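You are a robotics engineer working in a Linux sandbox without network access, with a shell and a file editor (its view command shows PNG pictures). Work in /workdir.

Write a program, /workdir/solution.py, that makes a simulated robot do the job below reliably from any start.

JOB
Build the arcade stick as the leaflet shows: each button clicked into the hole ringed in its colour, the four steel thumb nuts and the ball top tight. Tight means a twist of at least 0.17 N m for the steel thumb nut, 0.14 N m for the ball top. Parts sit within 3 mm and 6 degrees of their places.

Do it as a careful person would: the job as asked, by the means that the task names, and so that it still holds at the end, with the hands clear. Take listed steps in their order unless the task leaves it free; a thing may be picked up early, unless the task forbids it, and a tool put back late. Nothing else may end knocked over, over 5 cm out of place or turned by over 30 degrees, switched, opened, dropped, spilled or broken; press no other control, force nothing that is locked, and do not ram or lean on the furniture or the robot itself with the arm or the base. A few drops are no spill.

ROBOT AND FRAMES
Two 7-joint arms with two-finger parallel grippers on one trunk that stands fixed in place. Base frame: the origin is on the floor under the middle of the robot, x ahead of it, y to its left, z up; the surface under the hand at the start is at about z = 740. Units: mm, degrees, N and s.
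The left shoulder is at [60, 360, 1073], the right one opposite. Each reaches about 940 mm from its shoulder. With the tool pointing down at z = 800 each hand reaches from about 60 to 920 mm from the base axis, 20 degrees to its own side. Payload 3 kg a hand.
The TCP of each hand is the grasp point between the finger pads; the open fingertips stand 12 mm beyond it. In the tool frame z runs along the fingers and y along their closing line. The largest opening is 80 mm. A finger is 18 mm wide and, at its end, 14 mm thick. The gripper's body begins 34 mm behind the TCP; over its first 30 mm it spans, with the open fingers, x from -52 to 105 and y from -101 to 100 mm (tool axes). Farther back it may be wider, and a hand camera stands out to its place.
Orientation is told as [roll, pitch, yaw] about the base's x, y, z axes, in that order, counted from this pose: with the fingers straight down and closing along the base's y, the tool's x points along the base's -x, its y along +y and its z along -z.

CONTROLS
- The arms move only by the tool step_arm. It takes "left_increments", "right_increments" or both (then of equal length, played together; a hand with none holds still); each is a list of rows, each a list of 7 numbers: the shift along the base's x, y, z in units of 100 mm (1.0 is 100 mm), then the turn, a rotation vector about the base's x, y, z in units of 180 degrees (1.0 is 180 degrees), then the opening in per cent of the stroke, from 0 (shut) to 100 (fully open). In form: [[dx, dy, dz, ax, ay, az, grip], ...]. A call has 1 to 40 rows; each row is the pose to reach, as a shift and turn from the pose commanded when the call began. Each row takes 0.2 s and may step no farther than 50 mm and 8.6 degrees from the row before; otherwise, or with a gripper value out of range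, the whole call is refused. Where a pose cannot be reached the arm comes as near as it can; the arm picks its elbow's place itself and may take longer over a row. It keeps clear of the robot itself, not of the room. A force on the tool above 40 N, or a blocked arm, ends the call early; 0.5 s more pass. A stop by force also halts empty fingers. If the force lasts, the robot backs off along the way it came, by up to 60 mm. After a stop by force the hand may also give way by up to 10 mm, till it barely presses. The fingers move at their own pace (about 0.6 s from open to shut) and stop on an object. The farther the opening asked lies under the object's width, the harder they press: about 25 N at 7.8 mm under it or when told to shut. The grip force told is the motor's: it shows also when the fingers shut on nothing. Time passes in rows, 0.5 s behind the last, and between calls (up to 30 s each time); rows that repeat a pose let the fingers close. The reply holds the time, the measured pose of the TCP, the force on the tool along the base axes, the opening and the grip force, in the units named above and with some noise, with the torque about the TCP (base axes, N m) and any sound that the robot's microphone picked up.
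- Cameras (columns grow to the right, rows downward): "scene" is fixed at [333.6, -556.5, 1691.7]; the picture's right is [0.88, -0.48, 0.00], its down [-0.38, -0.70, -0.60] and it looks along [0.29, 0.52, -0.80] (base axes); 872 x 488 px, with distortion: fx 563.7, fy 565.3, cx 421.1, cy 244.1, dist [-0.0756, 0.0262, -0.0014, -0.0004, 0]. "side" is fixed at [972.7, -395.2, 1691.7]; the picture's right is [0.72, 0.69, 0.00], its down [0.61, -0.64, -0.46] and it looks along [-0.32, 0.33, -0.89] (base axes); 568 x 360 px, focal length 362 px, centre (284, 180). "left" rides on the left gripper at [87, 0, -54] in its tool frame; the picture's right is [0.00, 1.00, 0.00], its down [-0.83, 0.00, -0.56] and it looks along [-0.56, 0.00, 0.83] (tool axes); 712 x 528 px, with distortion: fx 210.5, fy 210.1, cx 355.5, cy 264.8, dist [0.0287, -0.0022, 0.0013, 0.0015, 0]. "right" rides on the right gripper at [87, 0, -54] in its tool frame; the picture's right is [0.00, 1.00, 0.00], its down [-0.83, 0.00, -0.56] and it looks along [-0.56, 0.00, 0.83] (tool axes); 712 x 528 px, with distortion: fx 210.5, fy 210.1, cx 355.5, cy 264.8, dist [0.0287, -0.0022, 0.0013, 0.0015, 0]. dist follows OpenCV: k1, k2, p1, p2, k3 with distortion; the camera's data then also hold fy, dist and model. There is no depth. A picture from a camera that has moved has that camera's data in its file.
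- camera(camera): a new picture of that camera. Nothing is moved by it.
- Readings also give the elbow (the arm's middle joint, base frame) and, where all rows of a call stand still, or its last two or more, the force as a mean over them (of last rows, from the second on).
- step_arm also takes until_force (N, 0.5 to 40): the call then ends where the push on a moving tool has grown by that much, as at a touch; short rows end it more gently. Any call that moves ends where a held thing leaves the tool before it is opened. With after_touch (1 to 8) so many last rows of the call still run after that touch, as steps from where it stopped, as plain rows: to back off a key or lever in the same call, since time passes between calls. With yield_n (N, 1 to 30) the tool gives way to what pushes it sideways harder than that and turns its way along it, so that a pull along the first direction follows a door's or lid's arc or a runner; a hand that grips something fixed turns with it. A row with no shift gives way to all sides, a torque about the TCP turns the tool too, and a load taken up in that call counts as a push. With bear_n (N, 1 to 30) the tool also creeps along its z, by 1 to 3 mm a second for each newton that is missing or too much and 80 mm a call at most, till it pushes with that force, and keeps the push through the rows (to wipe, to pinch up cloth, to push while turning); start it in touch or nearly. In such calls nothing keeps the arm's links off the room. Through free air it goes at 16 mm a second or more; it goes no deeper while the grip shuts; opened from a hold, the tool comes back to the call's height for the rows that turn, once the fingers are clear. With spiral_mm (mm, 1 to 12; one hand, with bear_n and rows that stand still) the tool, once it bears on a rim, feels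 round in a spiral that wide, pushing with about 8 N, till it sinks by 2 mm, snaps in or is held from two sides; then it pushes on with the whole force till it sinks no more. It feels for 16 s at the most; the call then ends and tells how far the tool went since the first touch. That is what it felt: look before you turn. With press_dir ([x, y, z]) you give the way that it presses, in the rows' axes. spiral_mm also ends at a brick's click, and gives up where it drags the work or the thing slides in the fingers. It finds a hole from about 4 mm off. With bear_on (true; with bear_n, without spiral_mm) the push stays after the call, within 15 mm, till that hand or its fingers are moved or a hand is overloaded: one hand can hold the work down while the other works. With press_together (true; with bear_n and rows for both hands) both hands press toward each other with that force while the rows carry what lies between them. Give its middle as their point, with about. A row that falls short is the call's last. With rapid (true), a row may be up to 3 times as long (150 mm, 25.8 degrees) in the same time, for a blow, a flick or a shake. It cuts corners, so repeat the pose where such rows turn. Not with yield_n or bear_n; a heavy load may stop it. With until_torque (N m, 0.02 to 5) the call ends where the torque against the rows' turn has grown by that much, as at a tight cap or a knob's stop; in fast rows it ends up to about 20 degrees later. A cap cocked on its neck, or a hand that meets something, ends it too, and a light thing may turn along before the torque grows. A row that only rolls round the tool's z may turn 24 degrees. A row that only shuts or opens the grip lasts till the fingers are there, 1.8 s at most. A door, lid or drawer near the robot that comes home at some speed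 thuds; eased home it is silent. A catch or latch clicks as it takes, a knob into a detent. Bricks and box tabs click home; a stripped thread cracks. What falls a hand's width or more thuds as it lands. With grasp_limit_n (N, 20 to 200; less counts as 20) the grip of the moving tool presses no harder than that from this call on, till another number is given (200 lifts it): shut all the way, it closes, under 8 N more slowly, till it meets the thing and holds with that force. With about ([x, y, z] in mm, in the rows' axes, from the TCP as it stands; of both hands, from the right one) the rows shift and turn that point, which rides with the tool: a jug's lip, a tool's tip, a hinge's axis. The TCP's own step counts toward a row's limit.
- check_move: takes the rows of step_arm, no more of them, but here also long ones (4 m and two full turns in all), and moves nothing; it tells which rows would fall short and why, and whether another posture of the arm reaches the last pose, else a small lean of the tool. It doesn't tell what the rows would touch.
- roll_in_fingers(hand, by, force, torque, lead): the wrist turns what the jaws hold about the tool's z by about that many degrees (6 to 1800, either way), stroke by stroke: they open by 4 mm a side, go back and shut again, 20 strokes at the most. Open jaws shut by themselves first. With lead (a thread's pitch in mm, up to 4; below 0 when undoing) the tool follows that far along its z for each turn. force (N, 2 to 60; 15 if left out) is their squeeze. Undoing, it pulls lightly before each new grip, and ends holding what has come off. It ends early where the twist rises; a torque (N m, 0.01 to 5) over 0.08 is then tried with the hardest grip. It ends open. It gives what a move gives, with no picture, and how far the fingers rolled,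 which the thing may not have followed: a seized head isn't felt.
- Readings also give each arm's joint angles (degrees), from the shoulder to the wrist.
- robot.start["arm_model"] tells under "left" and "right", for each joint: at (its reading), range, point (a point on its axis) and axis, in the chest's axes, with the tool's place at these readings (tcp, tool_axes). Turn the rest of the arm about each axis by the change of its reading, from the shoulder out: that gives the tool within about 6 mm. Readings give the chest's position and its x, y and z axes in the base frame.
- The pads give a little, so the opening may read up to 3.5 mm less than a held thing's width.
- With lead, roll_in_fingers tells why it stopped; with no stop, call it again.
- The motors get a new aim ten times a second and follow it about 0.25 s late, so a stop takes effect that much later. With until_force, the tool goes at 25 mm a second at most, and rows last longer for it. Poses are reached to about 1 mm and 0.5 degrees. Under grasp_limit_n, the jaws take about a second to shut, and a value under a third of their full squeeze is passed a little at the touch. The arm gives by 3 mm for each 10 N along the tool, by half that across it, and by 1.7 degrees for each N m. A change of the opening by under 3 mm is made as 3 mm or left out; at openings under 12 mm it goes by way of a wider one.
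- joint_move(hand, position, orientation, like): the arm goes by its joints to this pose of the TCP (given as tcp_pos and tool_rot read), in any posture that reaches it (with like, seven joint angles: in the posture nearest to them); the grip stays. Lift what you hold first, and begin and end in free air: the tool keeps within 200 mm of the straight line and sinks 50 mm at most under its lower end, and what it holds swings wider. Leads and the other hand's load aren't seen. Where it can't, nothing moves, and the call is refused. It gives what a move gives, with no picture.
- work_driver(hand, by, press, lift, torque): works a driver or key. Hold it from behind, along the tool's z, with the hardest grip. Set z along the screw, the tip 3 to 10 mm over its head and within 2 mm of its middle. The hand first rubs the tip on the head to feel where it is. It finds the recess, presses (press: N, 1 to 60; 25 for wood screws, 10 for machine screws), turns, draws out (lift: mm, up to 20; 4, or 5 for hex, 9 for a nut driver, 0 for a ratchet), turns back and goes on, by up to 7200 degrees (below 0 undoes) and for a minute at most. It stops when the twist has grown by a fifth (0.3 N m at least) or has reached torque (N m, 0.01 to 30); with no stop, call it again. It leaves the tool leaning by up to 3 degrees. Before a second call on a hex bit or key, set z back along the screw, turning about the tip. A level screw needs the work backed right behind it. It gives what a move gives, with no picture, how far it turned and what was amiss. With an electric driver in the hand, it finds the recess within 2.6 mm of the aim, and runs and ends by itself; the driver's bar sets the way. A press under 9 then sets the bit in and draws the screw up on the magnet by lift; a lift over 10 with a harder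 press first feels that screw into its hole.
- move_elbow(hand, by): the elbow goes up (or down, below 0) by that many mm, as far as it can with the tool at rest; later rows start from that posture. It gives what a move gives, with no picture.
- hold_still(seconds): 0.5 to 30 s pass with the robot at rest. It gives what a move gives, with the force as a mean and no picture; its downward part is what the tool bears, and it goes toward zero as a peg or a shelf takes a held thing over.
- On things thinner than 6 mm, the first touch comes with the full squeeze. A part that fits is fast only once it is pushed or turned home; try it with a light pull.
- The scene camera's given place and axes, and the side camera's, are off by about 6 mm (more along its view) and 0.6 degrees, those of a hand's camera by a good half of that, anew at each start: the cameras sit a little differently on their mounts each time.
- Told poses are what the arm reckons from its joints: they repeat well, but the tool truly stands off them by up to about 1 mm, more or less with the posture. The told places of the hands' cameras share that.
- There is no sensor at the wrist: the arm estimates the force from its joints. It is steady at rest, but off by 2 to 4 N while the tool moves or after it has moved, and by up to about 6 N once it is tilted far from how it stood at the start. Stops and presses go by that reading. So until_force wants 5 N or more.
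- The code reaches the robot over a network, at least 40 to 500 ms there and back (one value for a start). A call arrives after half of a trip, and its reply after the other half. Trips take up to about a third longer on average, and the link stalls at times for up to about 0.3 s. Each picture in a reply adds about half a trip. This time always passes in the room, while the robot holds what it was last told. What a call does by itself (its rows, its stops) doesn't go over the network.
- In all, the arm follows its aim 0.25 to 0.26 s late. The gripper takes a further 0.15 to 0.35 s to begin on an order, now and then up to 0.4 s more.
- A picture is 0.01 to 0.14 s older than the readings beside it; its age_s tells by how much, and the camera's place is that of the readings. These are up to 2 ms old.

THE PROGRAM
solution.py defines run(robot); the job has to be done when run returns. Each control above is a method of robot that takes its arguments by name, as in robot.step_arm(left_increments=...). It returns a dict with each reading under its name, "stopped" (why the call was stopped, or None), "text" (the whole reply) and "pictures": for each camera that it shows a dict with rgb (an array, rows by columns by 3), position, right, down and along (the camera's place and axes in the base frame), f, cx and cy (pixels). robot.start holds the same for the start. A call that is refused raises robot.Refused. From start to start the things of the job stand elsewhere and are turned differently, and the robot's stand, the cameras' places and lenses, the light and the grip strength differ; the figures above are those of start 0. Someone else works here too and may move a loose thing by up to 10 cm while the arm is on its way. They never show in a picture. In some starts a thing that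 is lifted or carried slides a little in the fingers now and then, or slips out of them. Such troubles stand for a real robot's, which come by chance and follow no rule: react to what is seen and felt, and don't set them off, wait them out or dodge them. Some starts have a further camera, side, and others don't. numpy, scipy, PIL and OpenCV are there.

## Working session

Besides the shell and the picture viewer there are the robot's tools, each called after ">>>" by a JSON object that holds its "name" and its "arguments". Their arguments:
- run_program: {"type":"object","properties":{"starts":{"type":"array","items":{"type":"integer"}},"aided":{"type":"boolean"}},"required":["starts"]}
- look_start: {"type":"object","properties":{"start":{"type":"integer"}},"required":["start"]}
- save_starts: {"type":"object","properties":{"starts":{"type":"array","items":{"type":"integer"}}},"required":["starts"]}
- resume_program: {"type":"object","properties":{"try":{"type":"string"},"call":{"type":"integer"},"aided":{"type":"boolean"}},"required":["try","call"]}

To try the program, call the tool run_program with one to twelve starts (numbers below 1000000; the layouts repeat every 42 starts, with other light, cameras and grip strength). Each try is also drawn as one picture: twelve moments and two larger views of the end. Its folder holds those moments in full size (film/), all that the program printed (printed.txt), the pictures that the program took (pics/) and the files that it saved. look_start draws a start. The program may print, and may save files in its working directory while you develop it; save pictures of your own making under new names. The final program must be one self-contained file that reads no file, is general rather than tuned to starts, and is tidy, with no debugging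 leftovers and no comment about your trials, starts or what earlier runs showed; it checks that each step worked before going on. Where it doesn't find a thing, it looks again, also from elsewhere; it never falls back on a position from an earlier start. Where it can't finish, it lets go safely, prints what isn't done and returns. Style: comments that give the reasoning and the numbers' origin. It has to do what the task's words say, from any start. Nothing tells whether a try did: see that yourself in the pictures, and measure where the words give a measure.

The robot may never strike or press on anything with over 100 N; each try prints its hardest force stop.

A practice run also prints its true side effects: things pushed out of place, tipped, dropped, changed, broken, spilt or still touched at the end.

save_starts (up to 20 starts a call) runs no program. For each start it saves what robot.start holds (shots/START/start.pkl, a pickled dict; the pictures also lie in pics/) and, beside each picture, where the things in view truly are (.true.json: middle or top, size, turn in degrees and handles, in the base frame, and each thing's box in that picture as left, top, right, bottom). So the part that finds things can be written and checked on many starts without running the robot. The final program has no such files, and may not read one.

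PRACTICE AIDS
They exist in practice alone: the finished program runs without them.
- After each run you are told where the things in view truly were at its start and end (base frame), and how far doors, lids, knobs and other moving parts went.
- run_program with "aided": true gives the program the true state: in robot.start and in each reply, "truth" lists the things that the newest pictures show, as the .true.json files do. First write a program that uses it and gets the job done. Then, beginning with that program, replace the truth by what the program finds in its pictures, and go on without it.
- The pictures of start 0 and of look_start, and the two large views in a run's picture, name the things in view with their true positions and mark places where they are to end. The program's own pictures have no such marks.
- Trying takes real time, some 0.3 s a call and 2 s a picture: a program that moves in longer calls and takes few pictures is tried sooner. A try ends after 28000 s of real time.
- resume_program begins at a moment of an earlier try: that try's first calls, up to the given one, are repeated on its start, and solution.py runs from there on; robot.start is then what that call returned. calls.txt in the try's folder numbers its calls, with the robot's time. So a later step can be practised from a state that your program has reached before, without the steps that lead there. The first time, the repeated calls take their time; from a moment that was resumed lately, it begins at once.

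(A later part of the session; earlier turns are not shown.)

```bash
cd /workdir/dev; cat src/g_bench.py
```

```text
# ---------------------------------------------------------------- handling things on the bench

TRAVEL_Z = TABLE_Z + 150    # a carried lever clears the studs, and a carried sleeve the lever
SMALL_PARTS = 35            # none of them stands higher, wherever it has been moved
PEER_Z = TABLE_Z + 110      # the empty fingertips clear the lever's tip by 11 mm
STILL_THERE, CONFIRMED = 0.24, 0.38     # the likeness that a known part has to keep, and that a new finding has to reach

# Where the hands look from, counted from the case: the small parts lie to its right. Each begins
# over bare table, which gives its camera the tint that all colours are judged against.
LOOKS = {"right": [(-220, -100), (-220, -370), (0, -370), (170, -330), (130, -110), (0, -20)],
         "left": [(-220, 130), (20, 290), (130, 130), (20, 20)]}
SWEEPS = [(-20, -60, 150, 90), (-70, 40, 150, 170), (0, 0, 170, 0)]     # later looks: shift, height and yaw


class Bench:
    """What stands where, and how to see, fetch and put down things without touching others."""

    def __init__(self, robot):
        self.robot = robot
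        self.arms = [Arm(robot, "right"), Arm(robot, "left")]
        self.built = []         # the case, and the parts that are in it
        self.fixtures = []      # leaflet, tray and the panel's rest
        self.loose = []
        self.shunned = []       # tool poses at which a grasp has failed
        self.ghosts = []        # findings that a closer look or the fingers have belied
        self.upset = False      # whether anything may have fallen
        self.loosenings = 0
        self.bare = None        # the map of bare table
        self.turning_x = math.inf       # up to here a hand may turn freely before the leaflet
        self.at_work = None
        self.sweeps = itertools.cycle(SWEEPS)

    # ------------------------------------------------------------ getting about

    def park(self, arm):
        self.route(arm, arm.parking, None if arm.held else 80)
        if arm.is_wound_up():
            arm.unwind()

    def hand_over_to(self, arm):
        """One arm works at a time; the other waits far out on its own side."""
        if self.at_work not in (None, arm):
            self.park(self.at_work)
        self.at_work = arm

    def travel(self, arm, pose, opening=None):
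        self.hand_over_to(arm)
        for _ in range(2):
            if arm.is_wound_up():
                self.park(arm)
            self.route(arm, pose, opening)
            if not arm.is_wound_up():
                return

    def detour(self, arm, start, goal):
        """Stops before the case that keep a load from being over it, where it could fall in, for longer than need be."""
        case, (first, last) = self.built[0].pose, (arm.aim_for(end) for end in (start, goal))
        ends = carry(inverse(case), [first[:3], last[:3]])
        lane = [np.array([x, -110, ends[0, 2]]) for x in (-170, np.clip(ends[1, 0], -170, 170), 170)]

        def cost(stops):
            points = np.concatenate([np.linspace(*leg, 30) for leg in itertools.pairwise([ends[0], *stops, ends[1]])])
            return np.linalg.norm(np.diff(points, axis=0), axis=1) @ (1 + 4 * np.all(np.abs(points[1:, :2]) < (150, 88), axis=1))

        stops = min((stops for count in range(3) for stops in itertools.permutations(lane, count)), key=cost)
        gone = np.cumsum(np.linalg.norm(np.diff([ends[0], *stops, ends[1]], axis=0), axis=1))
        return [tool_pose([*carry(case, stop), *(first + (last - first) * far / gone[-1])[3:]]) for stop, far in zip(stops, gone)]

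    def way(self, arm, start, goal, laden=False):
        """Up, back from the leaflet and from the end of the reach, across with the hand about upright, out and down."""
        ends = [at_height(end, max(end[2, 3], TRAVEL_Z)) for end in (start, goal)]
        inner = [straightened(end) if is_steep(end) else end for end in ends]
        reach = REACH - (14 if max(tilt_of(end @ DOWN) for end in inner) < 3 else 110)
        inner = [arm.drawn_in(shift(min(0, self.turning_x - end[0, 3]), 0, 0) @ end, reach) for end in inner]
        inner[1:1] = [arm.drawn_in(stop, reach) for stop in self.detour(arm, *inner)] if laden else []
        return [arm.drawn_in(ends[0], REACH), *inner, arm.drawn_in(ends[1], REACH), goal]

    def free_height(self, arm, tool, obstacles):
        """How high the TCP has to be to travel here. A load is kept low, so that it can't fall far."""
        if arm.held is None:
            return TRAVEL_Z
        load = carry(tool @ arm.held.pose, arm.held.shape.cloud)
        low, high = load.min(0), load.max(0)
        under = np.all((obstacles > low - 15)[:, :2] & (obstacles < high + 15)[:, :2], axis=1)
        z = tool[2, 3] - low[2] + obstacles[under, 2].max(initial=TABLE_Z + SMALL_PARTS) + 10
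        while z < TRAVEL_Z and room(at_height(tool, z), arm.held_width + 2, obstacles) < 8:
            z += 8
        return min(z, TRAVEL_Z)

    def route(self, arm, pose, opening):
        obstacles = skyline(self.others(None)) if arm.held else None
        climb = min(25, self.free_height(arm, arm.pose, obstacles) - arm.aim[2])
        if climb > 1:       # gently out from between things, with the fingers as they are
            arm.move(raised(arm.pose, climb), pace=8)
        arm.lift_elbow()
        way = self.way(arm, arm.pose, pose, arm.held is not None)
        if arm.held and max(arm.aim[2], pose[2, 3]) < PARKING_Z - 50:
            tools = [at_height(arm.pose, TRAVEL_Z)]
            tools += map(tool_pose, arm.rows_to(way[:-1], 24, arm.aim_for(tools[0])))
            heights = maximum_filter1d([self.free_height(arm, tool, obstacles) for tool in tools], 3)
            way = [*map(at_height, tools, heights), pose]
        arm.move(*way, opening=opening, pace=25 if arm.held else 40, rest=1)

    def peer(self, arm, tool, z, opening=None):
        """A picture from as nearly over a tool's pose as there is room: the camera rides 87 mm before the TCP."""
        obstacles, way = skyline(self.fixtures), unit(tool[:2, 0])
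        for back in (87, 65, 45, 0):
            pose = at_height(shift(*-back * way, 0) @ tool, z)
            if arm.held:
                pose = at_height(pose, max(z, self.free_height(arm, pose, skyline(self.others(None)))))
            camera = pose @ arm.mount       # a leaning hand may turn it away; it sees 51 degrees up and down
            in_sight = unit((tool - camera)[:3, 3]) @ camera[:3, 2] > math.cos(math.radians(42))
            if back == 0 or (in_sight and arm.overreach(pose) < 0 and room(pose, 80, obstacles) > 8):
                self.travel(arm, arm.drawn_in(pose, REACH), opening)
                return arm.look()

    # ------------------------------------------------------------ finding things

    def look_from(self, arm, x, y, height, yaw, opening=79):
        pose = arm.drawn_in(upright(max(x, 370), y, TABLE_Z + height, yaw) @ DOWN, REACH - 14)
        twist = arm.twist(pose)
        pose = pose @ turn(0, 0, twist - np.clip(twist, -135, 135))
        while pose[2, 3] < PEER_Z and room(pose, opening, skyline(self.others(None))) < 10:
            pose = raised(pose, 8)
        self.travel(arm, pose, opening)
        return arm.look()

    def find_case(self):
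        """The camera isn't trued up yet, so in the end a poor fit will do; other things score half as well as that."""
        views = []
        for y, enough in ((-80, GOOD_SCORE), (120, GOOD_SCORE), (-280, POOR_SCORE)):
            views += [self.look_from(self.arms[0], x, y, 190, 0) for x in (420, 580)]
            found = [examine(CASE, pose, views, 14) for pose in guesses(CASE, Plan(views), [])]
            if any(case.score > enough for case in found):
                return max(found, key=lambda case: case.score)
        raise Trouble("no case is to be seen")

    def survey(self):
        """The first look round: finds the case, trues up both cameras on it and maps the bench."""
        for arm in self.arms:
            self.park(arm)
        case, views = self.find_case(), []
        x, y = case.pose[:2, 3]
        for arm in self.arms:
            openings = itertools.cycle((12, 46, 79))    # the pads tell most when seen at several openings
            level = [self.look_from(arm, x + dx, y + dy, 180, 0, next(openings)) for dx, dy in LOOKS[arm.name]]
            turned = [self.look_from(arm, x + dx, y + dy * arm.side, 140, yaw * arm.side, next(openings))
                      for dx, dy, yaw in ((-30, 40, 50), (-30, 40, -80), (70, 90, -165))]   # the last is over the tray
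            arm.mount = calibrate(turned + level, case.pose)
            views += turned + level
        self.built = [max((examine(CASE, case.pose @ turn(0, 0, yaw), views, 10) for yaw in (0, 180)), key=lambda case: case.score)]
        plan = Plan(views)
        leaflet = find_leaflet(plan, self.built[0])
        if leaflet is None:
            raise Trouble("the leaflet is not to be seen, so the room behind the case is unknown")
        self.fixtures, self.bare = [leaflet], plan.share((TABLE,), [0]) > 0.5
        self.turning_x = carry(leaflet.pose, [-150, 0, 0])[0] - 45
        self.take_stock(views)
        if self.missing():
            self.search()

    def take_stock(self, views):
        """Forgets the loose parts that these views show to be gone, and adds those that they show."""
        for part in list(self.loose):
            screens, near = self.screens(part), [view for view in views if gap(view.camera, part.pose) < 180]
            if best_views(near, part, screens) and examine(part.kind, part.pose, near, 3, screens).likeness < STILL_THERE:
                self.loose.remove(part)
        kinds = self.missing() + [TRAY] * (not self.known(TRAY))
        fallen, plan = [kind for kind in kinds if self.upset and kind not in FLOORS], Plan(views)
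        for part in find_parts(views, [kind for kind in kinds if kind not in fallen], self.others(None)):
            (self.fixtures if part.kind is TRAY else self.loose).append(part)
        for kind in fallen:
            self.verify(find_fallen(kind, plan, self.others(None), self.ghosts))

    def verify(self, findings):
        """Some pose of a part fits the panel's print or a shadow by chance, but not from other sides too.
        So the five likeliest spots are looked at anew, and the findings there are judged by that alone."""
        for _ in range(5):
            if not findings or findings[0].kind not in self.missing():
                return
            first = findings[0]
            alike = [part for part in findings if np.linalg.norm((part.middle - first.middle)[:2]) < 0.7 * first.kind.size[0]]
            findings = [part for part in findings if part not in alike]
            floor, size = floor_under(self.others(None), *first.middle[:2]), np.ptp(first.shape.cloud, axis=0).max()
            views = self.look_round(*first.middle[:2], floor - TABLE_Z + size + 40, (10, -100))
            seen = max((examine(part.kind, part.pose, views, 3, self.screens(part)) for part in alike[:8]), key=lambda part: part.likeness)
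            (self.loose if seen.likeness > CONFIRMED else self.ghosts).append(seen)

    def missing(self):
        return [kind for kind in KINDS if kind is not TRAY and kind.count > sum(part.kind is kind for part in self.others(None))]

    def look_round(self, x, y, height, yaws):
        arm = next(arm for arm in [self.at_work, *self.arms] if y * arm.side > -200)
        return [self.look_from(arm, min(x, self.turning_x), y, height, yaw * arm.side) for yaw in yaws]

    def seek(self, x, y):
        """Looks from three sides at a place where something may have fallen, and farther if it isn't there.
        What isn't found might be knocked over later, so the work waits for that."""
        self.upset = True
        self.take_stock(self.look_round(x, y, 140, (60, -45, -150)))
        for _ in range(2):
            if self.missing():
                self.search()

    def search(self):
        """Looks over the whole bench anew, from other places and sides each time."""
        (x, y), (dx, dy, height, yaw) = self.built[0].pose[:2, 3], next(self.sweeps)
        self.take_stock([self.look_from(arm, x + u + dx, y + v - dy * arm.side, height, -yaw * arm.side)
                         for arm in self.arms for u, v in LOOKS[arm.name]])

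    def stock(self, kind):
        """The loose parts of a kind. While there is none it searches."""
        for searches in itertools.count():
            parts = [part for part in self.loose if part.kind is kind]
            if parts:
                return parts
            if searches == len(SWEEPS):
                raise Impasse(f"no loose {kind.name} is to be seen")
            self.search()
            self.upset = True

    def others(self, part):
        return [other for other in self.built + self.fixtures + self.loose if other is not part]

    def screens(self, part):
        """The things near a part that may hide some of it."""
        return [other for other in self.others(part) if other.kind not in (TRAY, LEAFLET, PANEL_REST)
                and gap(other.pose, part.pose) < 70 + (other.kind.size[0] + part.kind.size[0]) / 2]

    def follow(self, part, views, reach):
        """Brings a loose part's pose up to date from close pictures. Gives whether it is about where it was."""
        poses = [part.pose]
        if part.kind is NUT and self.upset and tilt_of(part.pose) < 10:     # upside down it looks much the same from afar
            poses.append(part.pose @ shift(0, 0, NUT_TOP) @ turn(180, 0, 0))
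        seen = max((examine(part.kind, pose, views, reach, self.screens(part)) for pose in poses), key=lambda seen: seen.likeness)
        if seen.likeness < STILL_THERE:
            self.loose.remove(part)
            self.ghosts.append(part)
            self.loose += find_parts(views, [part.kind], self.others(None))
            if part.kind in self.missing():
                self.seek(*part.middle[:2])
            return False
        moved, part.pose = carry(inverse(part.pose) @ seen.pose, part.shape.cloud) - part.shape.cloud, seen.pose
        return np.linalg.norm(moved, axis=1).max() < 6

    # ------------------------------------------------------------ picking up and putting down

    def best_grasp(self, parts, holds, targets=None, ignored=()):
        """The cheapest grasp that gets one of these parts to one of the targets, or with none to a free spot."""
        errands = []
        for part in parts:
            others = [other for other in self.others(part) if other not in ignored]
            # Lying flat, the washer is taken with the fingertips pressed 1 mm onto its floor, which is no obstacle then.
            sunk = floor_under(others, *part.middle[:2]) + 1.4 - part.pose[2, 3]
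            if part.kind is WASHER and 0 < sunk < 5:
                part.pose = raised(part.pose, sunk)
            planner = Planner(self.arms, part, others, self.shunned, self.way_out(part))
            places = self.free_places(part) if targets is None else targets
            errands += [(grasp, planner) for grasp in planner.errands(holds(planner), places)]
        errands.sort(key=lambda pair: pair[0].cost + 0.3 * (pair[0].arm is not self.at_work))
        for count, grasp in enumerate(grasp for grasp, planner in errands if planner.has_way(grasp)):
            arm, end = grasp.arm, raised(grasp.target @ grasp.hold, 4)
            self.hand_over_to(arm)
            if count == 2 or arm.is_wound_up():     # the posture that the arm is in may be what hinders it
                self.park(arm)
            if arm.can_follow(self.way(arm, arm.pose, grasp.tool) + self.way(arm, grasp.tool, end, True)):
                return grasp
        return None

    def free_places(self, part):
        """The roomiest piece of bare table before the case, where both arms reach, at twelve yaws."""
        obstacles, (x, y) = skyline(self.others(part))[::3, :2], self.built[0].pose[:2, 3]
        spots = grid(x + span(-230, -150, 20), span(-200, 200, 20))
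        margin = cv2.distanceTransform(self.bare.astype(np.uint8), cv2.DIST_L2, 3) * CELL
        cells = np.round((spots - [MAP_X[0], MAP_Y[0]]) / CELL).astype(int)
        free = np.minimum(margin[tuple(cells.T)] + 30, [np.linalg.norm(obstacles - spot, axis=1).min() for spot in spots])
        spot = spots[np.argmax(np.minimum(free, 120) - 0.1 * np.abs(spots[:, 1]))]
        return [upright(*spot, TABLE_Z, yaw) for yaw in range(0, 360, 30)]

    def slides(self, part):
        """The roomiest places nearby to which a part can be slid on its floor, clear of all things after 10 mm."""
        others, cloud, middle = self.others(part), carry(part.pose, part.shape.cloud), part.middle[:2]
        obstacles = skyline(others)
        walls = KDTree(obstacles[obstacles[:, 2] > cloud[:, 2].min() + 3, :2])
        rated = []
        for way, far in itertools.product(circle(0, 0, 0, 14)[1][:, :2], (30, 55)):
            gaps = [walls.query(cloud[:, :2] + gone * way)[0].min() for gone in span(10, far, 5)]
            if min(gaps) > 2.5 and floor_under(others, *middle + far * way) <= floor_under(others, *middle) < cloud[:, 2].min() + 8:
                rated.append((far / 10 - min(gaps[-1], 35), shift(*far * way, 0) @ part.pose))
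        return [place for _, place in sorted(rated, key=lambda pair: pair[0])[:5]]

    def known(self, kind):
        return next((part for part in self.others(None) if part.kind is kind), None)

    def peg(self):
        """The top of the washer's peg. The washer on it shows its place better than the tray does."""
        tray, washer = self.known(TRAY), self.known(WASHER)
        if washer and washer.pose[2, 3] > TABLE_Z + 12:
            return washer.pose[:3, 3] + 6 * UP
        return carry(tray.pose, WASHER_PEG) if tray else np.zeros(3)

    def way_out(self, part):
        """The level shift that draws the board clear of the washer, which a straight lift might fling off."""
        if part.kind is not BOARD:
            return np.eye(4)
        cloud, way = (carry(part.pose, part.shape.cloud) - self.peg())[:, :2], unit((part.pose[:3, 3] - self.peg())[:2])
        return next(shift(*far * way, 0) for far in itertools.count(0, 6) if np.linalg.norm(cloud + far * way, axis=1).min() > 21)

    def is_wedged(self, part):
        """Whether the peg stands in the board's outline, or so near that the washer is jammed under the connector."""
        x, y, z = carry(inverse(part.pose), self.peg())
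        return part.kind is BOARD and abs(x) < 42 and -29 < y < 20 and 3 < z < 11

    def next_grasp(self, kind, targets):
        """A grasp that mounts a part; else one that sets it aside, or first what is in its way, or that slides it out."""
        parts = self.stock(kind)
        # One that has toppled or lies on the case comes first: it might roll off, or be in the way.
        parts = [part for part in parts if tilt_of(part.pose) > 10 or self.built[0].covers(part.middle)] or parts
        grasp = self.best_grasp(parts, Planner.grips, targets)
        for part in parts:
            grasp = grasp or self.best_grasp([part], Planner.pinches)
        if grasp is None:
            wish = self.best_grasp(parts[:1], Planner.pinches, ignored=self.loose)
            if wish:
                grasp = self.best_grasp([min((other for other in self.loose if other is not wish.part),
                                             key=lambda other: room(wish.tool, wish.opening, skyline([other])))], Planner.pinches)
        grasp = grasp or self.best_grasp(parts[:1], Planner.presses, self.slides(parts[0]))
        if grasp is None:
            self.loose = [part for part in self.loose if part not in parts]     # it may have been seen wrongly
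            raise Trouble(f"there is no way to grasp the {kind.name}")
        return grasp

    def fetch(self, kind, targets):
        """Takes up a part so that it can be set in at one of the targets. Gives the grasp."""
        for _ in range(8):
            grasp = self.next_grasp(kind, targets)
            if grasp.width == 0:
                self.nudge(grasp)
            elif self.pick(grasp):
                if grasp.mounts:
                    return grasp
                self.put_down(grasp.arm, grasp.target @ grasp.hold, grasp.opening)
        raise Trouble(f"the {kind.name} can't be got into a good grip")

    def nudge(self, grasp):
        """Presses on a part with 3 mm of the arm's give, which is 5 to 10 N, draws it to the target and finds it anew."""
        arm = grasp.arm
        self.travel(arm, raised(grasp.tool, 20), 0)
        left = arm.touch(raised(grasp.tool, -5))
        arm.glide([raised(pose @ grasp.hold, left - 8) for pose in (grasp.part.pose, grasp.target)], 2, until_force=20)
        self.loose.remove(grasp.part)
        self.seek(*grasp.target[:2, 3])

    def loosen(self, board):
        """A light press tips the board off a washer that has got under its connector. It is not to be forced."""
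        self.loosenings += 1
        grasp = self.loosenings <= 3 and self.best_grasp([board], Planner.presses, [board.pose])
        if not grasp:
            raise Impasse("the board is jammed on the washer's peg, and does not come loose without force")
        self.nudge(grasp)

    def pick(self, grasp):
        """Gives False, with the hand empty, where the part isn't as the grasp was planned for."""
        arm, part, planned = grasp.arm, grasp.part, grasp.tool
        views = [self.peer(arm, straightened(planned) if is_steep(planned) else planned, PEER_Z, grasp.opening)]
        if not self.follow(part, views, 8):
            return False
        # The second picture, from just over the part, crosses the first and so fixes its height too.
        standoff = shift(0, 0, -grasp.standoff)
        over = shift(*grasp.tool[:3, 3] - planned[:3, 3]) @ planned @ standoff
        arm.move(arm.drawn_in(at_height(over, max(PEER_Z, over[2, 3])), REACH), over, pace=20, rest=2)
        views.append(arm.look())
        if not self.follow(part, views, 2):
            return False
        if self.is_wedged(part):
            self.loosen(part)
            return False
        # A pinch keeps the slant that was checked for room; a grip has to match the part's.
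        tool = grasp.tool if grasp.mounts else shift(*grasp.tool[:3, 3] - planned[:3, 3]) @ planned
        width = self.clasp(grasp, tool)
        self.loose.remove(part)
        view = arm.look()
        arm.held, arm.held_width = Part(part.kind, inverse(view.tool) @ part.pose), width
        if grasp.mounts:
            arm.held.pose[1, 3] = inverse(grasp.hold)[1, 3]     # the fingers have drawn it to their middle
            spread = (1, 0.4, 0.1, 0.1, 0.1, 2 if part.kind.size[1] else 0)
            arm.held.pose, _ = fit(part.shape, arm.held.pose, [view.from_tool()], spread, 6 if part.kind is PANEL else 3)
        if gap(self.way_out(part), np.eye(4)) > 0:
            arm.move(raised(self.way_out(part) @ arm.pose, 1), pace=3)
        return True

    def clasp(self, grasp, tool):
        """Goes the last stretch along the fingers and shuts them. Gives their width."""
        arm, name = grasp.arm, grasp.part.kind.name
        self.shunned.append(tool)
        arm.settle(tool @ shift(0, 0, -grasp.standoff))
        if arm.touch(tool, pace=2) > 3:
            raise Trouble(f"the fingers met something on their way down to the {name}")
        width = arm.grip(0)
        if width < 1:
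            self.loose.remove(grasp.part)
            self.ghosts.append(grasp.part)
        if abs(width - grasp.width) > (2 if grasp.mounts else 3.5):
            raise Trouble(f"the fingers read {width:.1f} mm on the {name}")
        self.shunned.pop()
        return width

    def let_go(self, arm, opening):
        part, arm.held = Part(arm.held.kind, arm.told() @ arm.held.pose), None
        arm.move(at_height(arm.pose, arm.told()[2, 3] + 0.5), opening=opening, rest=3)
        return part

    def put_down(self, arm, tool, opening, foot=TABLE_Z):
        self.travel(arm, raised(tool, 45))
        arm.move(raised(tool, 16), pace=8)
        arm.touch(raised(tool, -8))
        part = self.let_go(arm, opening)
        if tilt_of(part.pose) < 15:
            self.loose.append(Part(part.kind, upright(*part.pose[:2, 3], foot, yaw_of(part.pose))))
        elif part.kind is BALL:
            self.loose.append(part)
        else:
            self.seek(*part.middle[:2])

    def back_out(self, arm):
        """Rises over everything before it goes anywhere: what it holds may be on the shaft. Where that is caught, it lets go."""
        for _ in range(2):
            if arm.held is None:
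                arm.grip(min(80, max(arm.opening, float(arm.read("grip_width")) + 8)))
            if arm.rise(TRAVEL_Z):
                return
            arm.held = None
        raise Impasse(f"the {arm.name} hand is caught")

    def get_free(self, arm):
        """Out of a posture in which a way fell short: the hand rights itself and goes to park, or else the arm goes by its joints."""
        if arm.aim[2] > PEER_Z and arm.glide(self.way(arm, arm.pose, arm.parking)[1:], 25):
            arm.unwind()
        arm.fell_short = False

    def unload(self, arm):
        """Empties the hand without harm: the panel goes back on its rest, anything else to a free spot."""
        self.back_out(arm)
        if arm.fell_short:
            self.get_free(arm)
        rest = self.known(PANEL_REST)
        if arm.held is None:
            return
        if arm.held.kind is PANEL and rest:
            self.put_down(arm, rest.pose @ inverse(arm.held.pose), arm.held_width + 10, rest.pose[2, 3])
        else:
            hold, opening = inverse(arm.held.pose), round(arm.held_width + 10)
            lie, _ = best_lie(arm.held.shape, hold, opening)
            tools = [place @ lie @ hold for place in self.free_places(arm.held)]
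            self.put_down(arm, min(tools, key=lambda tool: abs(arm.twist(tool))), opening)
```

```bash
cd /workdir/dev; cat src/e_arm.py src/f_plan.py
```

```text
# ---------------------------------------------------------------- the arms

class Trouble(Exception):
    """Something did not work out; the text says what was seen or felt."""


class Impasse(Trouble):
    """Another try would not help."""


DOWN = np.diag([-1.0, 1.0, -1.0, 1.0])      # the tool's axes when it points down with yaw 0
REACH = 714.0       # from the shoulder to the wrist, 2 mm short of a stretched arm
LOST = "the held thing left the tool"
YAW_PLAY = 152.0    # the last joint turns 164 degrees either way from its middle
PARKING_Z = TABLE_Z + 340   # level with the shoulders, where a hand can swing round freely


def tool_pose(aim):
    """An aim is x, y, z, the lean about the base's x and y, and a yaw that counts whole turns."""
    return shift(*aim[:3]) @ turn(aim[3], aim[4], 0) @ turn(0, 0, aim[5]) @ DOWN


def raised(pose, height):
    return shift(0, 0, height) @ pose


def at_height(pose, z):
    return raised(pose, z - pose[2, 3])


def is_steep(tool):
    return tilt_of(tool @ DOWN) > 25


def straightened(tool):
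    return upright(*tool[:3, 3], yaw_of(tool @ DOWN)) @ DOWN


class Arm:
    def __init__(self, robot, name):
        self.robot, self.name, self.reply = robot, name, robot.start
        self.side = 1 if name == "left" else -1
        self.shoulder = np.array(robot.start["chest position"]) + [60, 360 * self.side, 0]
        self.parking = upright(330, 560 * self.side, PARKING_Z) @ DOWN
        self.aim, self.opening = self.aim_for(self.told()), float(self.read("grip_width"))
        self.mount = self.told_mount = inverse(self.told()) @ camera_pose(robot.start["pictures"][name])
        self.table_tint = None
        self.held = None        # the part in the fingers, with its pose in the tool's frame
        self.held_width = 0.0
        self.heard = ""         # the sounds since this was last cleared
        self.fell_short = False

    def read(self, key):
        return np.array(self.reply[f"{self.name}_{key}"], float)

    def told(self):
        pose = shift(*self.read("tcp_pos"))
        pose[:3, :3] = Rotation.from_euler("xyz", self.read("tool_rot"), degrees=True).as_matrix()
        return pose @ DOWN

    @property
    def pose(self):
        return tool_pose(self.aim)

    def to_shoulder(self, pose):
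        """From the wrist, across the tool and back along it. The wrist lies 207 behind the TCP and 88 off its axis."""
        x, y, z = (self.shoulder - pose[:3, 3]) @ pose[:3, :3]
        return math.hypot(x, y) - 88, -z - 207

    def stretch(self, pose):
        return math.hypot(*self.to_shoulder(pose))

    def bend(self, pose):
        """The sixth joint's reading with the elbow up, from the triangle of upper arm (326) and forearm (393)."""
        (across, back), far = self.to_shoulder(pose), min(max(self.stretch(pose), 70), REACH)
        return 78 - math.degrees(math.acos((393 ** 2 + far ** 2 - 326 ** 2) / (2 * 393 * far)) + math.atan2(back, across))

    def twist(self, pose):
        """About how far the last joint is from the middle of its range. The forearm is taken to
        come from the shoulder's side, and to slope down the more the elbow is bent."""
        x, y, _ = (self.shoulder + UP * 2 * max(0, REACH - self.stretch(pose)) - pose[:3, 3]) @ pose[:3, :3]
        return wrap(math.degrees(math.atan2(y, x)) + 45 * self.side)

    def aim_for(self, pose):
        level, (x, y, _) = pose @ DOWN, pose[:3, 3] - self.shoulder
        lean = unit(np.array([-level[1, 2], level[0, 2]])) * tilt_of(level)
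        wound = math.degrees(math.atan2(y, x)) - 45 * self.side + self.twist(pose)
        return np.array([*pose[:3, 3], *lean, wound + wrap(yaw_of(level) - wound)])

    def overreach(self, pose):
        """Below 0 where the arm should get there, with fingers and wrist clear of where the other one is parked.
        A tool that leans outward straightens the wrist, which then runs into its ends."""
        across = -pose[1, 3] * self.side + max(0, 207 * pose[1, 2] * self.side)
        return max(self.stretch(pose) - REACH, abs(self.twist(pose)) - YAW_PLAY - 8, across - 250,
                   min(tilt_of(pose @ DOWN) - 3, 10 - self.bend(pose)))

    def can_follow(self, poses):
        """Asks the robot, which knows its joints' ends, whether a whole way is in reach."""
        aims = self.rows_to(poses, 40)
        steps = self.steps([(aim, self.opening) for aim in aims[::-1][::1 + len(aims) // 40][::-1]])
        for before, row in itertools.pairwise(steps[self.name + "_increments"]):
            # The check takes the turns as they stand, so past a half turn they have to go on growing.
            short = np.array(row[3:6])
            row[3:6] = min(short, short - 2 * unit(short), key=lambda way: np.linalg.norm(way - before[3:6])).tolist()
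        try:
            return "every row is in reach" in self.robot.check_move(**steps)["text"]
        except self.robot.Refused:      # more turning than it will check
            return False

    def drawn_in(self, pose, reach):
        """The pose, moved back along x until the arm stretches no farther than this."""
        while self.stretch(pose) > reach and pose[0, 3] > 300:
            pose = shift(-4, 0, 0) @ pose
        return pose

    def steps(self, rows):
        back = inverse(self.pose)
        steps = [[*(aim[:3] - self.aim[:3]) / 100, *rotvec_of(tool_pose(aim) @ back) / 180, opening / 0.8]
                 for aim, opening in rows]
        return {self.name + "_increments": np.array(steps).tolist()}

    def order(self, control, **arguments):
        try:
            self.reply = getattr(self.robot, control)(**arguments)
        except self.robot.Refused as refusal:
            raise Trouble(f"the robot refused: {refusal}") from refusal
        self.heard += f" {self.reply.get('heard', '')}"

    def play(self, rows, **guards):
        """Plays (aim, opening) rows. Gives why they were cut short, or None."""
        for first in range(0, len(rows), 40):
            batch = rows[first:first + 40]
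            self.order("step_arm", **self.steps(batch), **guards)
            self.aim, self.opening = batch[-1]
            why = self.reply["stopped"] or ("out of reach" if "out of reach" in self.reply["text"] else "")
            if why:
                self.aim = self.aim_for(self.told())
                self.fell_short |= why == "out of reach"
            if self.held and (LOST in why or self.read("grip_width") < self.held_width / 2):
                name, self.held = self.held.kind.name, None
                raise Trouble(f"the {name} has slipped out of the fingers")
            if why:
                return why
        return None

    def rows_to(self, poses, pace, start=None):
        """Rows of at most pace mm and 8.4 degrees."""
        rows, start = [], self.aim if start is None else start
        for end in map(self.aim_for, poses):
            way = end - start
            count = math.ceil(max(np.linalg.norm(way[:3]) / pace, (np.linalg.norm(way[3:5]) + abs(way[5])) / 8.4))
            rows += [start + way * (k + 1) / count for k in range(count)]
            start = end
        return rows or [start]

    def glide(self, poses, pace, opening=None, rest=0, **guards):
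        """Goes by these poses, and stands still for rest rows. Gives why it was cut short, or None."""
        aims = self.rows_to(poses, pace)
        return self.play([(aim, self.opening if opening is None else opening) for aim in aims + aims[-1:] * rest], **guards)

    def move(self, *poses, opening=None, pace=40.0, rest=0):
        """Goes through free air, where nothing should stop it."""
        why = self.glide(poses, pace, opening, rest)
        if why and LOST in why and len(poses) == 1:     # told late, of a part that was let go on purpose
            self.move(*poses, opening=opening, pace=pace, rest=rest)
        elif why:
            raise Trouble(f"the {self.name} arm was stopped on its way: {why}")

    def lift_elbow(self):
        """Near the shoulder the elbow swings aside and stays there, till a joint runs out of range.
        While the upper arm leans back, a small swing is enough to wind it up."""
        _, lean, swing = self.read("joint angles")[:3]
        if (45 if lean > 0 else 15) < abs(swing) < 110:
            self.order("move_elbow", hand=self.name, by=200)

    def is_wound_up(self):
        """Passing its upright, the upper arm may go half round between the first and the third joint."""
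        return max(np.abs(self.read("joint angles")[[0, 2]])) > 100

    def unwind(self):
        """Parks in the posture nearest to the first one; the hand swings wide, so it needs free air."""
        self.order("joint_move", hand=self.name, position=self.parking[:3, 3].tolist(), orientation=[0, 0, 0],
                   like=list(self.robot.start[f"{self.name}_joint angles"]))
        self.aim = self.aim_for(self.told())

    def settle(self, pose):
        """Goes to a pose and makes up for the last tenths of a millimetre, which friction leaves,
        and for the arm's give at an earlier stop, by which the robot's aim differs from this one."""
        self.move(pose, pace=10, rest=1)
        error = (self.told() - pose)[:3, 3]
        error[2] *= abs(error[2]) > 1
        if np.linalg.norm(error) > 0.25:
            self.aim[:3] += error
            self.move(pose, rest=1)

    def touch(self, pose, force=6.0, pace=1.0):
        """Goes toward a pose till it meets something. Gives how much of the way is left.

        The joints' friction alone sometimes stops it, so a stop counts only when it comes again.
        """
        before = math.inf
        while True:
            why = self.glide([pose], pace, until_force=force)
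            left = float((pose[:3, 3] - self.told()[:3, 3]) @ pose[:3, 2])
            if not why or left < 1 or left > before - 0.7:
                return left
            before = left

    def rise(self, z):
        """Goes straight up by feel. Gives False where something holds it back."""
        top = self.drawn_in(at_height(self.pose, z), REACH)
        return z <= self.aim[2] or "force" not in (self.glide([top], 5, until_force=15) or "")

    def grip(self, opening, **limit):
        """Moves the fingers alone, and gives the opening that they come to."""
        self.play([(self.aim, opening)] * 4, **limit)
        return float(self.read("grip_width"))

    def feels_twist(self, twist, squeeze):
        """Has the robot turn what is between the fingers. Gives whether that took this twist."""
        self.order("roll_in_fingers", hand=self.name, by=60, torque=twist, lead=PITCH, force=squeeze)
        self.aim, self.opening = self.aim_for(self.told()), float(self.read("grip_width"))
        return "the twist at the wrist rose" in (self.reply["stopped"] or "")

    def look(self):
        picture = self.robot.camera(camera=self.name)["pictures"][self.name]
        tool = camera_pose(picture) @ inverse(self.told_mount)
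        view = View(picture, tool, self.mount, float(self.read("grip_width")), self.table_tint)
        self.table_tint = view.table_tint
        return view


# ---------------------------------------------------------------- choosing grasps

ANY_YAW = tuple(range(0, 360, 15))
SOME_LEAN = tuple(range(-20, 21, 5))


@dataclasses.dataclass
class Grip:
    """A way to hold a part that lets it be set in."""
    place: tuple            # the TCP in the part's frame
    width: float            # what the shut fingers read
    opening: float          # the opening to go down with, and to let go
    yaws: tuple = ANY_YAW
    leans: tuple = (0,)     # about the closing line, for reach or room

    def hold(self, yaw, lean):
        """The tool in the part's frame. It leans about a point 5 mm up the pads, and rises
        where a finger's corner would come down on what lies under the part."""
        x, y, z = self.place
        angle, floor = math.radians(abs(lean)), min(z - TIP, 3)
        pivot = max(z - TIP + 5, floor + 5 * math.cos(angle) + 9 * math.sin(angle))
        return upright(x, y, pivot, yaw) @ turn(0, lean, 0) @ shift(0, 0, TIP - 5) @ DOWN


GRIPS = {
    # The board is too thin for a sure hold, so it is taken by its long connector: at the ends, or at the sides.
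    BOARD: [Grip((0, -14.5, 15), 43.2, 54, (90, 270), SOME_LEAN), Grip((-5, -12.5, 15), 6.3, 18, (0, 180), SOME_LEAN)],
    LEVER: [Grip((0, 0, 62), 8.8, 26, leans=SOME_LEAN)],
    # The web between two holes at the panel's middle: off its rest, or off the table.
    PANEL: [Grip((0.85, -5.25, z), 20, 32, (58, 238)) for z in (4, 12.6)],
    NUT: [Grip((0, 0, 13.2), 21.3, 32)],
    # Held by its plunger, a button is pushed home by the fingertips on its flange.
    SMALL_BUTTON: [Grip((0, 0, 37), 18, 25)],
    **{kind: [Grip((0, 0, 37), 23.2, 30)] for kind in BUTTONS.values()},
    SLEEVE: [Grip((0, 0, 32), 12.8, 24, leans=SOME_LEAN)],
    WASHER: [Grip((0, 0, 9), 36.4, 48, leans=SOME_LEAN), Grip((0, 0, 11), 36.4, 48)],   # off its peg, or off a floor
    BALL: [Grip((0, 0, 19.7), 31.9, 44)],
}

# The gripper's rounded body in four steps, the block on its back, the camera in two, and the wrist.
HAND = [Box(-15, 15, -93, 93, -100, -34), Box(-18, 18, -102, 102, -100, -38), Box(-24, 24, -104, 104, -100, -48),
        Box(-32, 32, -104, 104, -100, -64), Box(-53, 0, -21, 21, -100, -45), Box(74, 98, -16, 16, -100, -49),
        Box(0, 106, -16, 16, -130, -58), Box(-80, 80, -80, 80, -300, -100)]
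LEAST_ROOM = 2.0        # twice the usual error of a found part
MOST_DROP = 4.0         # a part may be let go this far over the table, where the fingertips reach below it
BARRED = 100.0          # a cost that no usable grasp comes near


def skyline(parts):
    """The highest point of these parts over every 2 mm cell: all that a hand from above can meet."""
    points = np.concatenate([carry(part.pose, part.shape.cloud) for part in parts])
    points = points[np.argsort(-points[:, 2])]
    return points[np.unique(np.round(points[:, :2] / 2) @ [1, 10000], return_index=True)[1]]


def corners(tool, boxes):
    return carry(tool, np.concatenate([box.corners for box in boxes]))


def lowest(tool, boxes):
    return corners(tool, boxes)[:, 2].min()


def alike(pose, other):
    return gap(pose, other) < 25 and np.linalg.norm(rotvec_of(inverse(other) @ pose)) < 25


def room(tool, opening, obstacles):
    """The least gap between the gripper and the table or obstacles, up to 25 mm.

    The fingertips may come right down to what lies under them. The body is given 3 mm extra,
    since the things that it passes over are known less well.
    """
    fingers, local = finger_boxes(opening), carry(inverse(tool), obstacles)
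    local = local[(local[:, 2] < TIP + 0.3) & (np.abs(local[:, :2]).max(1) < 131)]
    near = local[(np.abs(local[:, 0]) < 34) & (np.abs(local[:, 1]) < opening / 2 + 52)]
    high = local[local[:, 2] < -6]
    return min(*(box.distance(near).min(initial=25) for box in fingers),
               *(box.distance(high).min(initial=28) - 3 for box in HAND),
               lowest(tool, HAND) - TABLE_Z, 10 * (lowest(tool, fingers) - TABLE_Z + 0.5))


def pinch(cloud, tool):
    """What the fingers get hold of when they shut on a cloud of points with the tool about here.

    Gives the tool centred on it, the width, and a flaw that is 0 for a square hold at the
    pads' middle and 3 or more where the thing might squirt out or be missed.
    """
    local = carry(inverse(tool), cloud)
    swept = local[(np.abs(local[:, 0]) < 10.5) & (local[:, 2] > -6.5) & (local[:, 2] < TIP + 1)]
    sure = swept[(np.abs(swept[:, 0]) < 7.5) & (swept[:, 2] > -3.5) & (swept[:, 2] < TIP - 2.5)]
    if len(sure) < 2 or np.ptp(sure[:, 1]) < 5:
        return tool, 0.0, math.inf
    low, high = sure[:, 1].min(), sure[:, 1].max()
    sides = [sure[np.abs(sure[:, 1] - face) < 1][:, ::2] for face in (low, high)]       # where each pad touches
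    askew = np.linalg.norm(sides[0][:, None] - sides[1], axis=2).min() / (high - low)
    astray = max(np.linalg.norm(side.mean(0) - [0, 3]) for side in sides)
    flaw = 8 * askew + (np.ptp(swept[:, 1]) - (high - low)) + (astray / 5) ** 2
    return tool @ shift(0, (low + high) / 2, 0), high - low, flaw


# Which way is up in the tool's frame, for the leans and rolls with which a part may be put down.
UPS = np.array([turn(roll, 0, 0)[:3, :3] @ turn(0, lean, 0)[:3, :3] @ -UP
                for lean in range(-60, 61, 5) for roll in range(-20, 21, 5)])


def best_lie(shape, hold, opening):
    """How a part that is held so is best laid on the plane z = 0, and at what cost. It should
    stand, or fall on its foot when let go; where the hand can't turn that far, it comes nearer to that."""
    ups = np.vstack([UP, UPS @ hold[:3, :3].T])
    floor = (shape.cloud @ ups.T).min(0)
    body, tips = ((corners(hold, boxes) @ ups.T).min(0) - floor for boxes in (HAND, finger_boxes(opening)))
    tilts, slants = (np.degrees(np.arccos(np.clip(ups @ axis, -1, 1))) for axis in (UP, -hold[:3, 2]))
    costs = (np.where(tilts < shape.steady, 5 * tilts / shape.steady, 10 + tilts / 5) + slants / 20
             + np.maximum(-tips, 0) / 2 + BARRED * ((tips < -MOST_DROP) | (body < 6)))
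    best = costs.argmin()
    return shape.laid(turn(*unit(np.cross(ups[best], UP)) * tilts[best])), costs[best]


@dataclasses.dataclass
class Grasp:
    cost: float
    arm: Arm
    part: Part
    hold: np.ndarray        # the tool in the part's frame
    width: float            # 0 where the shut fingertips only press on the part
    opening: float
    mounts: bool            # a Grip; other grasps only take the part to a better spot
    lie: np.ndarray         # how the part is put down, in the frame of its place
    target: np.ndarray = None

    @property
    def tool(self):
        return self.part.pose @ self.hold

    @property
    def standoff(self):
        """How far back along its z the tool has the fingertips 10 mm clear of the part."""
        local = carry(inverse(self.hold), self.part.shape.cloud)
        return TIP + 10 - local[np.abs(local[:, 0]) < 15, 2].min()


class Planner:
    """Rates ways to take a part by reach and room. shunned: tool poses at which a grasp has failed."""

    def __init__(self, arms, part, others, shunned, way_out=np.eye(4)):
        self.arms, self.part, self.shunned, self.way_out = arms, part, shunned, way_out
        self.obstacles, self.known = skyline(others), {}
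        away = np.linalg.norm((self.obstacles - part.middle)[:, :2], axis=1)
        # The hand comes from above and can't get under anything, so what stands close by is filled downward.
        below = np.concatenate([self.obstacles[away < 80] - depth * UP for depth in (12, 25, 37)])
        self.nearby = np.concatenate([self.obstacles[away < 220], below[below[:, 2] > part.middle[2] - 8]])

    def cost(self, arm, tool, opening, obstacles):
        """Under BARRED where the pose will do; beyond that it still tells how much is amiss."""
        amiss = arm.overreach(tool)
        if amiss > 12:
            return math.inf
        space, stretch, twist = room(tool, opening, obstacles), arm.stretch(tool), abs(arm.twist(tool))
        amiss = max(amiss, 0) + max(LEAST_ROOM - space, 0)
        return (10 / max(space, LEAST_ROOM) + max(0, stretch - 660) / 30 + 0.3 * (twist / YAW_PLAY) ** 4
                + max(0, twist - 135) / 10 + (BARRED + amiss) * (amiss > 0))

    def rated(self, arm, hold, width, opening, extra, lie=None):
        tool = self.part.pose @ hold
        cost = self.cost(arm, tool, opening, self.nearby) + extra + 3 * sum(alike(tool, bad) for bad in self.shunned)
        if cost < BARRED and gap(self.way_out, np.eye(4)) > 0:
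            cost += self.cost(arm, self.way_out @ tool, width + 2, self.nearby)
        return Grasp(cost, arm, self.part, hold, width, opening, lie is None, np.eye(4) if lie is None else lie)

    def grips(self):
        for (rank, grip), arm in itertools.product(enumerate(GRIPS[self.part.kind]), self.arms):
            for yaw, lean in itertools.product(grip.yaws, grip.leans):
                yield self.rated(arm, grip.hold(yaw, lean), grip.width, grip.opening, rank + abs(lean) / 6)

    def pinches(self):
        """Any hold will do to set a part aside. Holds are drawn at random, and the best are varied.

        A hold is the pads' middle, and the hand's yaw, its lean about the closing line and its roll.
        """
        chance, cloud = np.random.default_rng(len(self.shunned)), carry(self.part.pose, self.part.shape.cloud)
        back, tried = inverse(self.part.pose), []

        def rate(draw):
            tool = upright(*draw[:4]) @ turn(0, draw[4], 0) @ turn(draw[5], 0, 0) @ shift(0, 0, 3) @ DOWN
            arms = [arm for arm in self.arms if arm.overreach(tool) < 30]
            tool, width, flaw = pinch(cloud, tool) if arms else (tool, 0, math.inf)
            if flaw < 8 and width < 68:
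                lie, extra = best_lie(self.part.shape, back @ tool, round(width + 9))
                extra += (flaw + BARRED * (flaw > 3) + abs(draw[4]) / 20 + abs(draw[5]) / 6
                          + np.linalg.norm(tool[:2, 3] - cloud[:, :2].mean(0)) / 25)
                tried.extend((self.rated(arm, back @ tool, width - 0.8, round(width + 9), extra, lie), draw) for arm in arms)

        for _ in range(5000):
            rate(np.array([*chance.choice(cloud) + chance.normal(0, 2, 3), chance.uniform(0, 360),
                           chance.uniform(-50, 55), chance.normal(0, 12)]))
        for scale in (1, 1, 0.7, 0.7, 0.4, 0.4):
            for _, draw in sorted(tried, key=lambda pair: pair[0].cost)[:40] * 6:
                rate(draw + scale * chance.normal(0, [2, 2, 1.5, 6, 5, 4]))
        return [grasp for grasp, _ in tried]

    def presses(self):
        """Ways to set the shut fingertips on the part's middle. Their end is 18 by 29 mm."""
        cloud, (x, y, _) = carry(self.part.pose, self.part.shape.cloud), self.part.middle
        top = cloud[np.linalg.norm(cloud[:, :2] - [x, y], axis=1) < 17, 2].max()
        for arm, yaw, lean in itertools.product(self.arms, ANY_YAW, range(-30, 31, 10)):
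            tool = upright(x, y, top + 9 * math.sin(math.radians(abs(lean))), yaw) @ turn(0, lean, 0) @ shift(0, 0, TIP) @ DOWN
            yield self.rated(arm, inverse(self.part.pose) @ tool, 0, 0, abs(lean) / 6)

    def errands(self, grasps, places):
        """The best of these grasps, each with the two targets that suit its arm best."""
        for grasp in sorted(grasps, key=lambda grasp: grasp.cost)[:80]:
            # A part that is set aside has to end otherwise than it lay, or nothing is gained.
            targets = [target for target in (place @ grasp.lie for place in places)
                       if grasp.cost < BARRED and (grasp.mounts or not alike(target, self.part.pose))]
            for more, k in sorted((self.end_cost(grasp, target @ grasp.hold), k) for k, target in enumerate(targets))[:2]:
                if more < BARRED:
                    yield dataclasses.replace(grasp, cost=grasp.cost + more, target=targets[k])

    def end_cost(self, grasp, tool):
        drop = min(MOST_DROP, max(0, TABLE_Z - lowest(tool, finger_boxes(grasp.opening))))
        key = grasp.arm.name, grasp.opening, (np.round(tool, 2) + 0.0).tobytes()
            self.known[key] = self.cost(grasp.arm, raised(tool, drop), grasp.opening, self.obstacles) + drop / 2

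    def has_way(self, grasp):
        """Whether the hand also has room on its way down to the part, up with it and down to the target."""
        ways = [grasp.tool @ shift(0, 0, -grasp.standoff * share) for share in (0.5, 1)]
        ways += [raised(end, z) for end in (ways[1], self.way_out @ grasp.tool, grasp.target @ grasp.hold) for z in (12, 25, 50)]
        return all(room(tool, grasp.opening, self.obstacles) >= LEAST_ROOM for tool in ways)
```

```bash
cd /workdir/dev; cat build.py old.py x53.py; cat tr.sh
```

```text
import glob,sys
s=''.join(open(f).read() for f in sorted(glob.glob('/workdir/dev/src/*.py')))
a=sys.argv[1:]
if a[:1]!=['final']:
    src=(glob.glob(f'/workdir/runs/{a[0]}')[0],int(a[1])) if len(a)>1 and a[0]!='-' else (None,0)
    s+=open('/workdir/dev/debug.py').read().replace("exec(open('/workdir/dev/traces.py').read())",open('/workdir/dev/traces.py').read())+f'\nRESUME={src!r}\n'
    if len(a)>2: s+=open(a[2]).read()
compile(s,'solution.py','exec'); open('/workdir/solution.py','w').write(s); print(len(s.split('\n')),'lines')
import ast,textwrap
def use_old(upto):
    """methods of the resumed run's own solution, up to the resumed call"""
    src=open(RESUME[0]+'/solution.py').read(); src=src[:src.index('def run(robot):')]; G=globals()
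    for c in ast.parse(src).body:
        if isinstance(c,ast.ClassDef) and c.name in ('Arm','Bench','Job'):
            for f in c.body:
                if isinstance(f,ast.FunctionDef) and f.name in OLD:
                    L={}; exec(ast.unparse(f),G,L); cls=G[c.name]
                    def both(*a,o=L[f.name],n=getattr(cls,f.name),**k): return (o if len(TAPE.log)<=upto else n)(*a,**k)
                    setattr(cls,f.name,both)
import ast,textwrap
def use_old(upto):
    """methods of the resumed run's own solution, up to the resumed call"""
    src=open(RESUME[0]+'/solution.py').read(); src=src[:src.index('def run(robot):')]; G=globals()
    for c in ast.parse(src).body:
        if isinstance(c,ast.ClassDef) and c.name in ('Arm','Bench','Job'):
            for f in c.body:
                if isinstance(f,ast.FunctionDef) and f.name in OLD:
                    L={}; exec(ast.unparse(f),G,L); cls=G[c.name]
                    def both(*a,o=L[f.name],n=getattr(cls,f.name),**k): return (o if len(TAPE.log)<=upto else n)(*a,**k)
                    setattr(cls,f.name,both)
OLD=('settle',); use_old(RESUME[1])
_ins=Job.insist
def ins(s,seat):
    if seat.kind.name.endswith('button'): raise Trouble('end of test')
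    _ins(s,seat)
Job.insist=ins
#!/bin/bash
grep -v " touch \| locate\|check_held\|lift_elbow\|take_stock" /workdir/runs/$1/trace.txt | awk -v a=$2 -v b=$3 '$1>=a && $1<=b' | cut -c1-${4:-150}
```

```bash
cd /workdir/dev; cp -r src src_091; python3 build.py
```

```text
2359 lines
```

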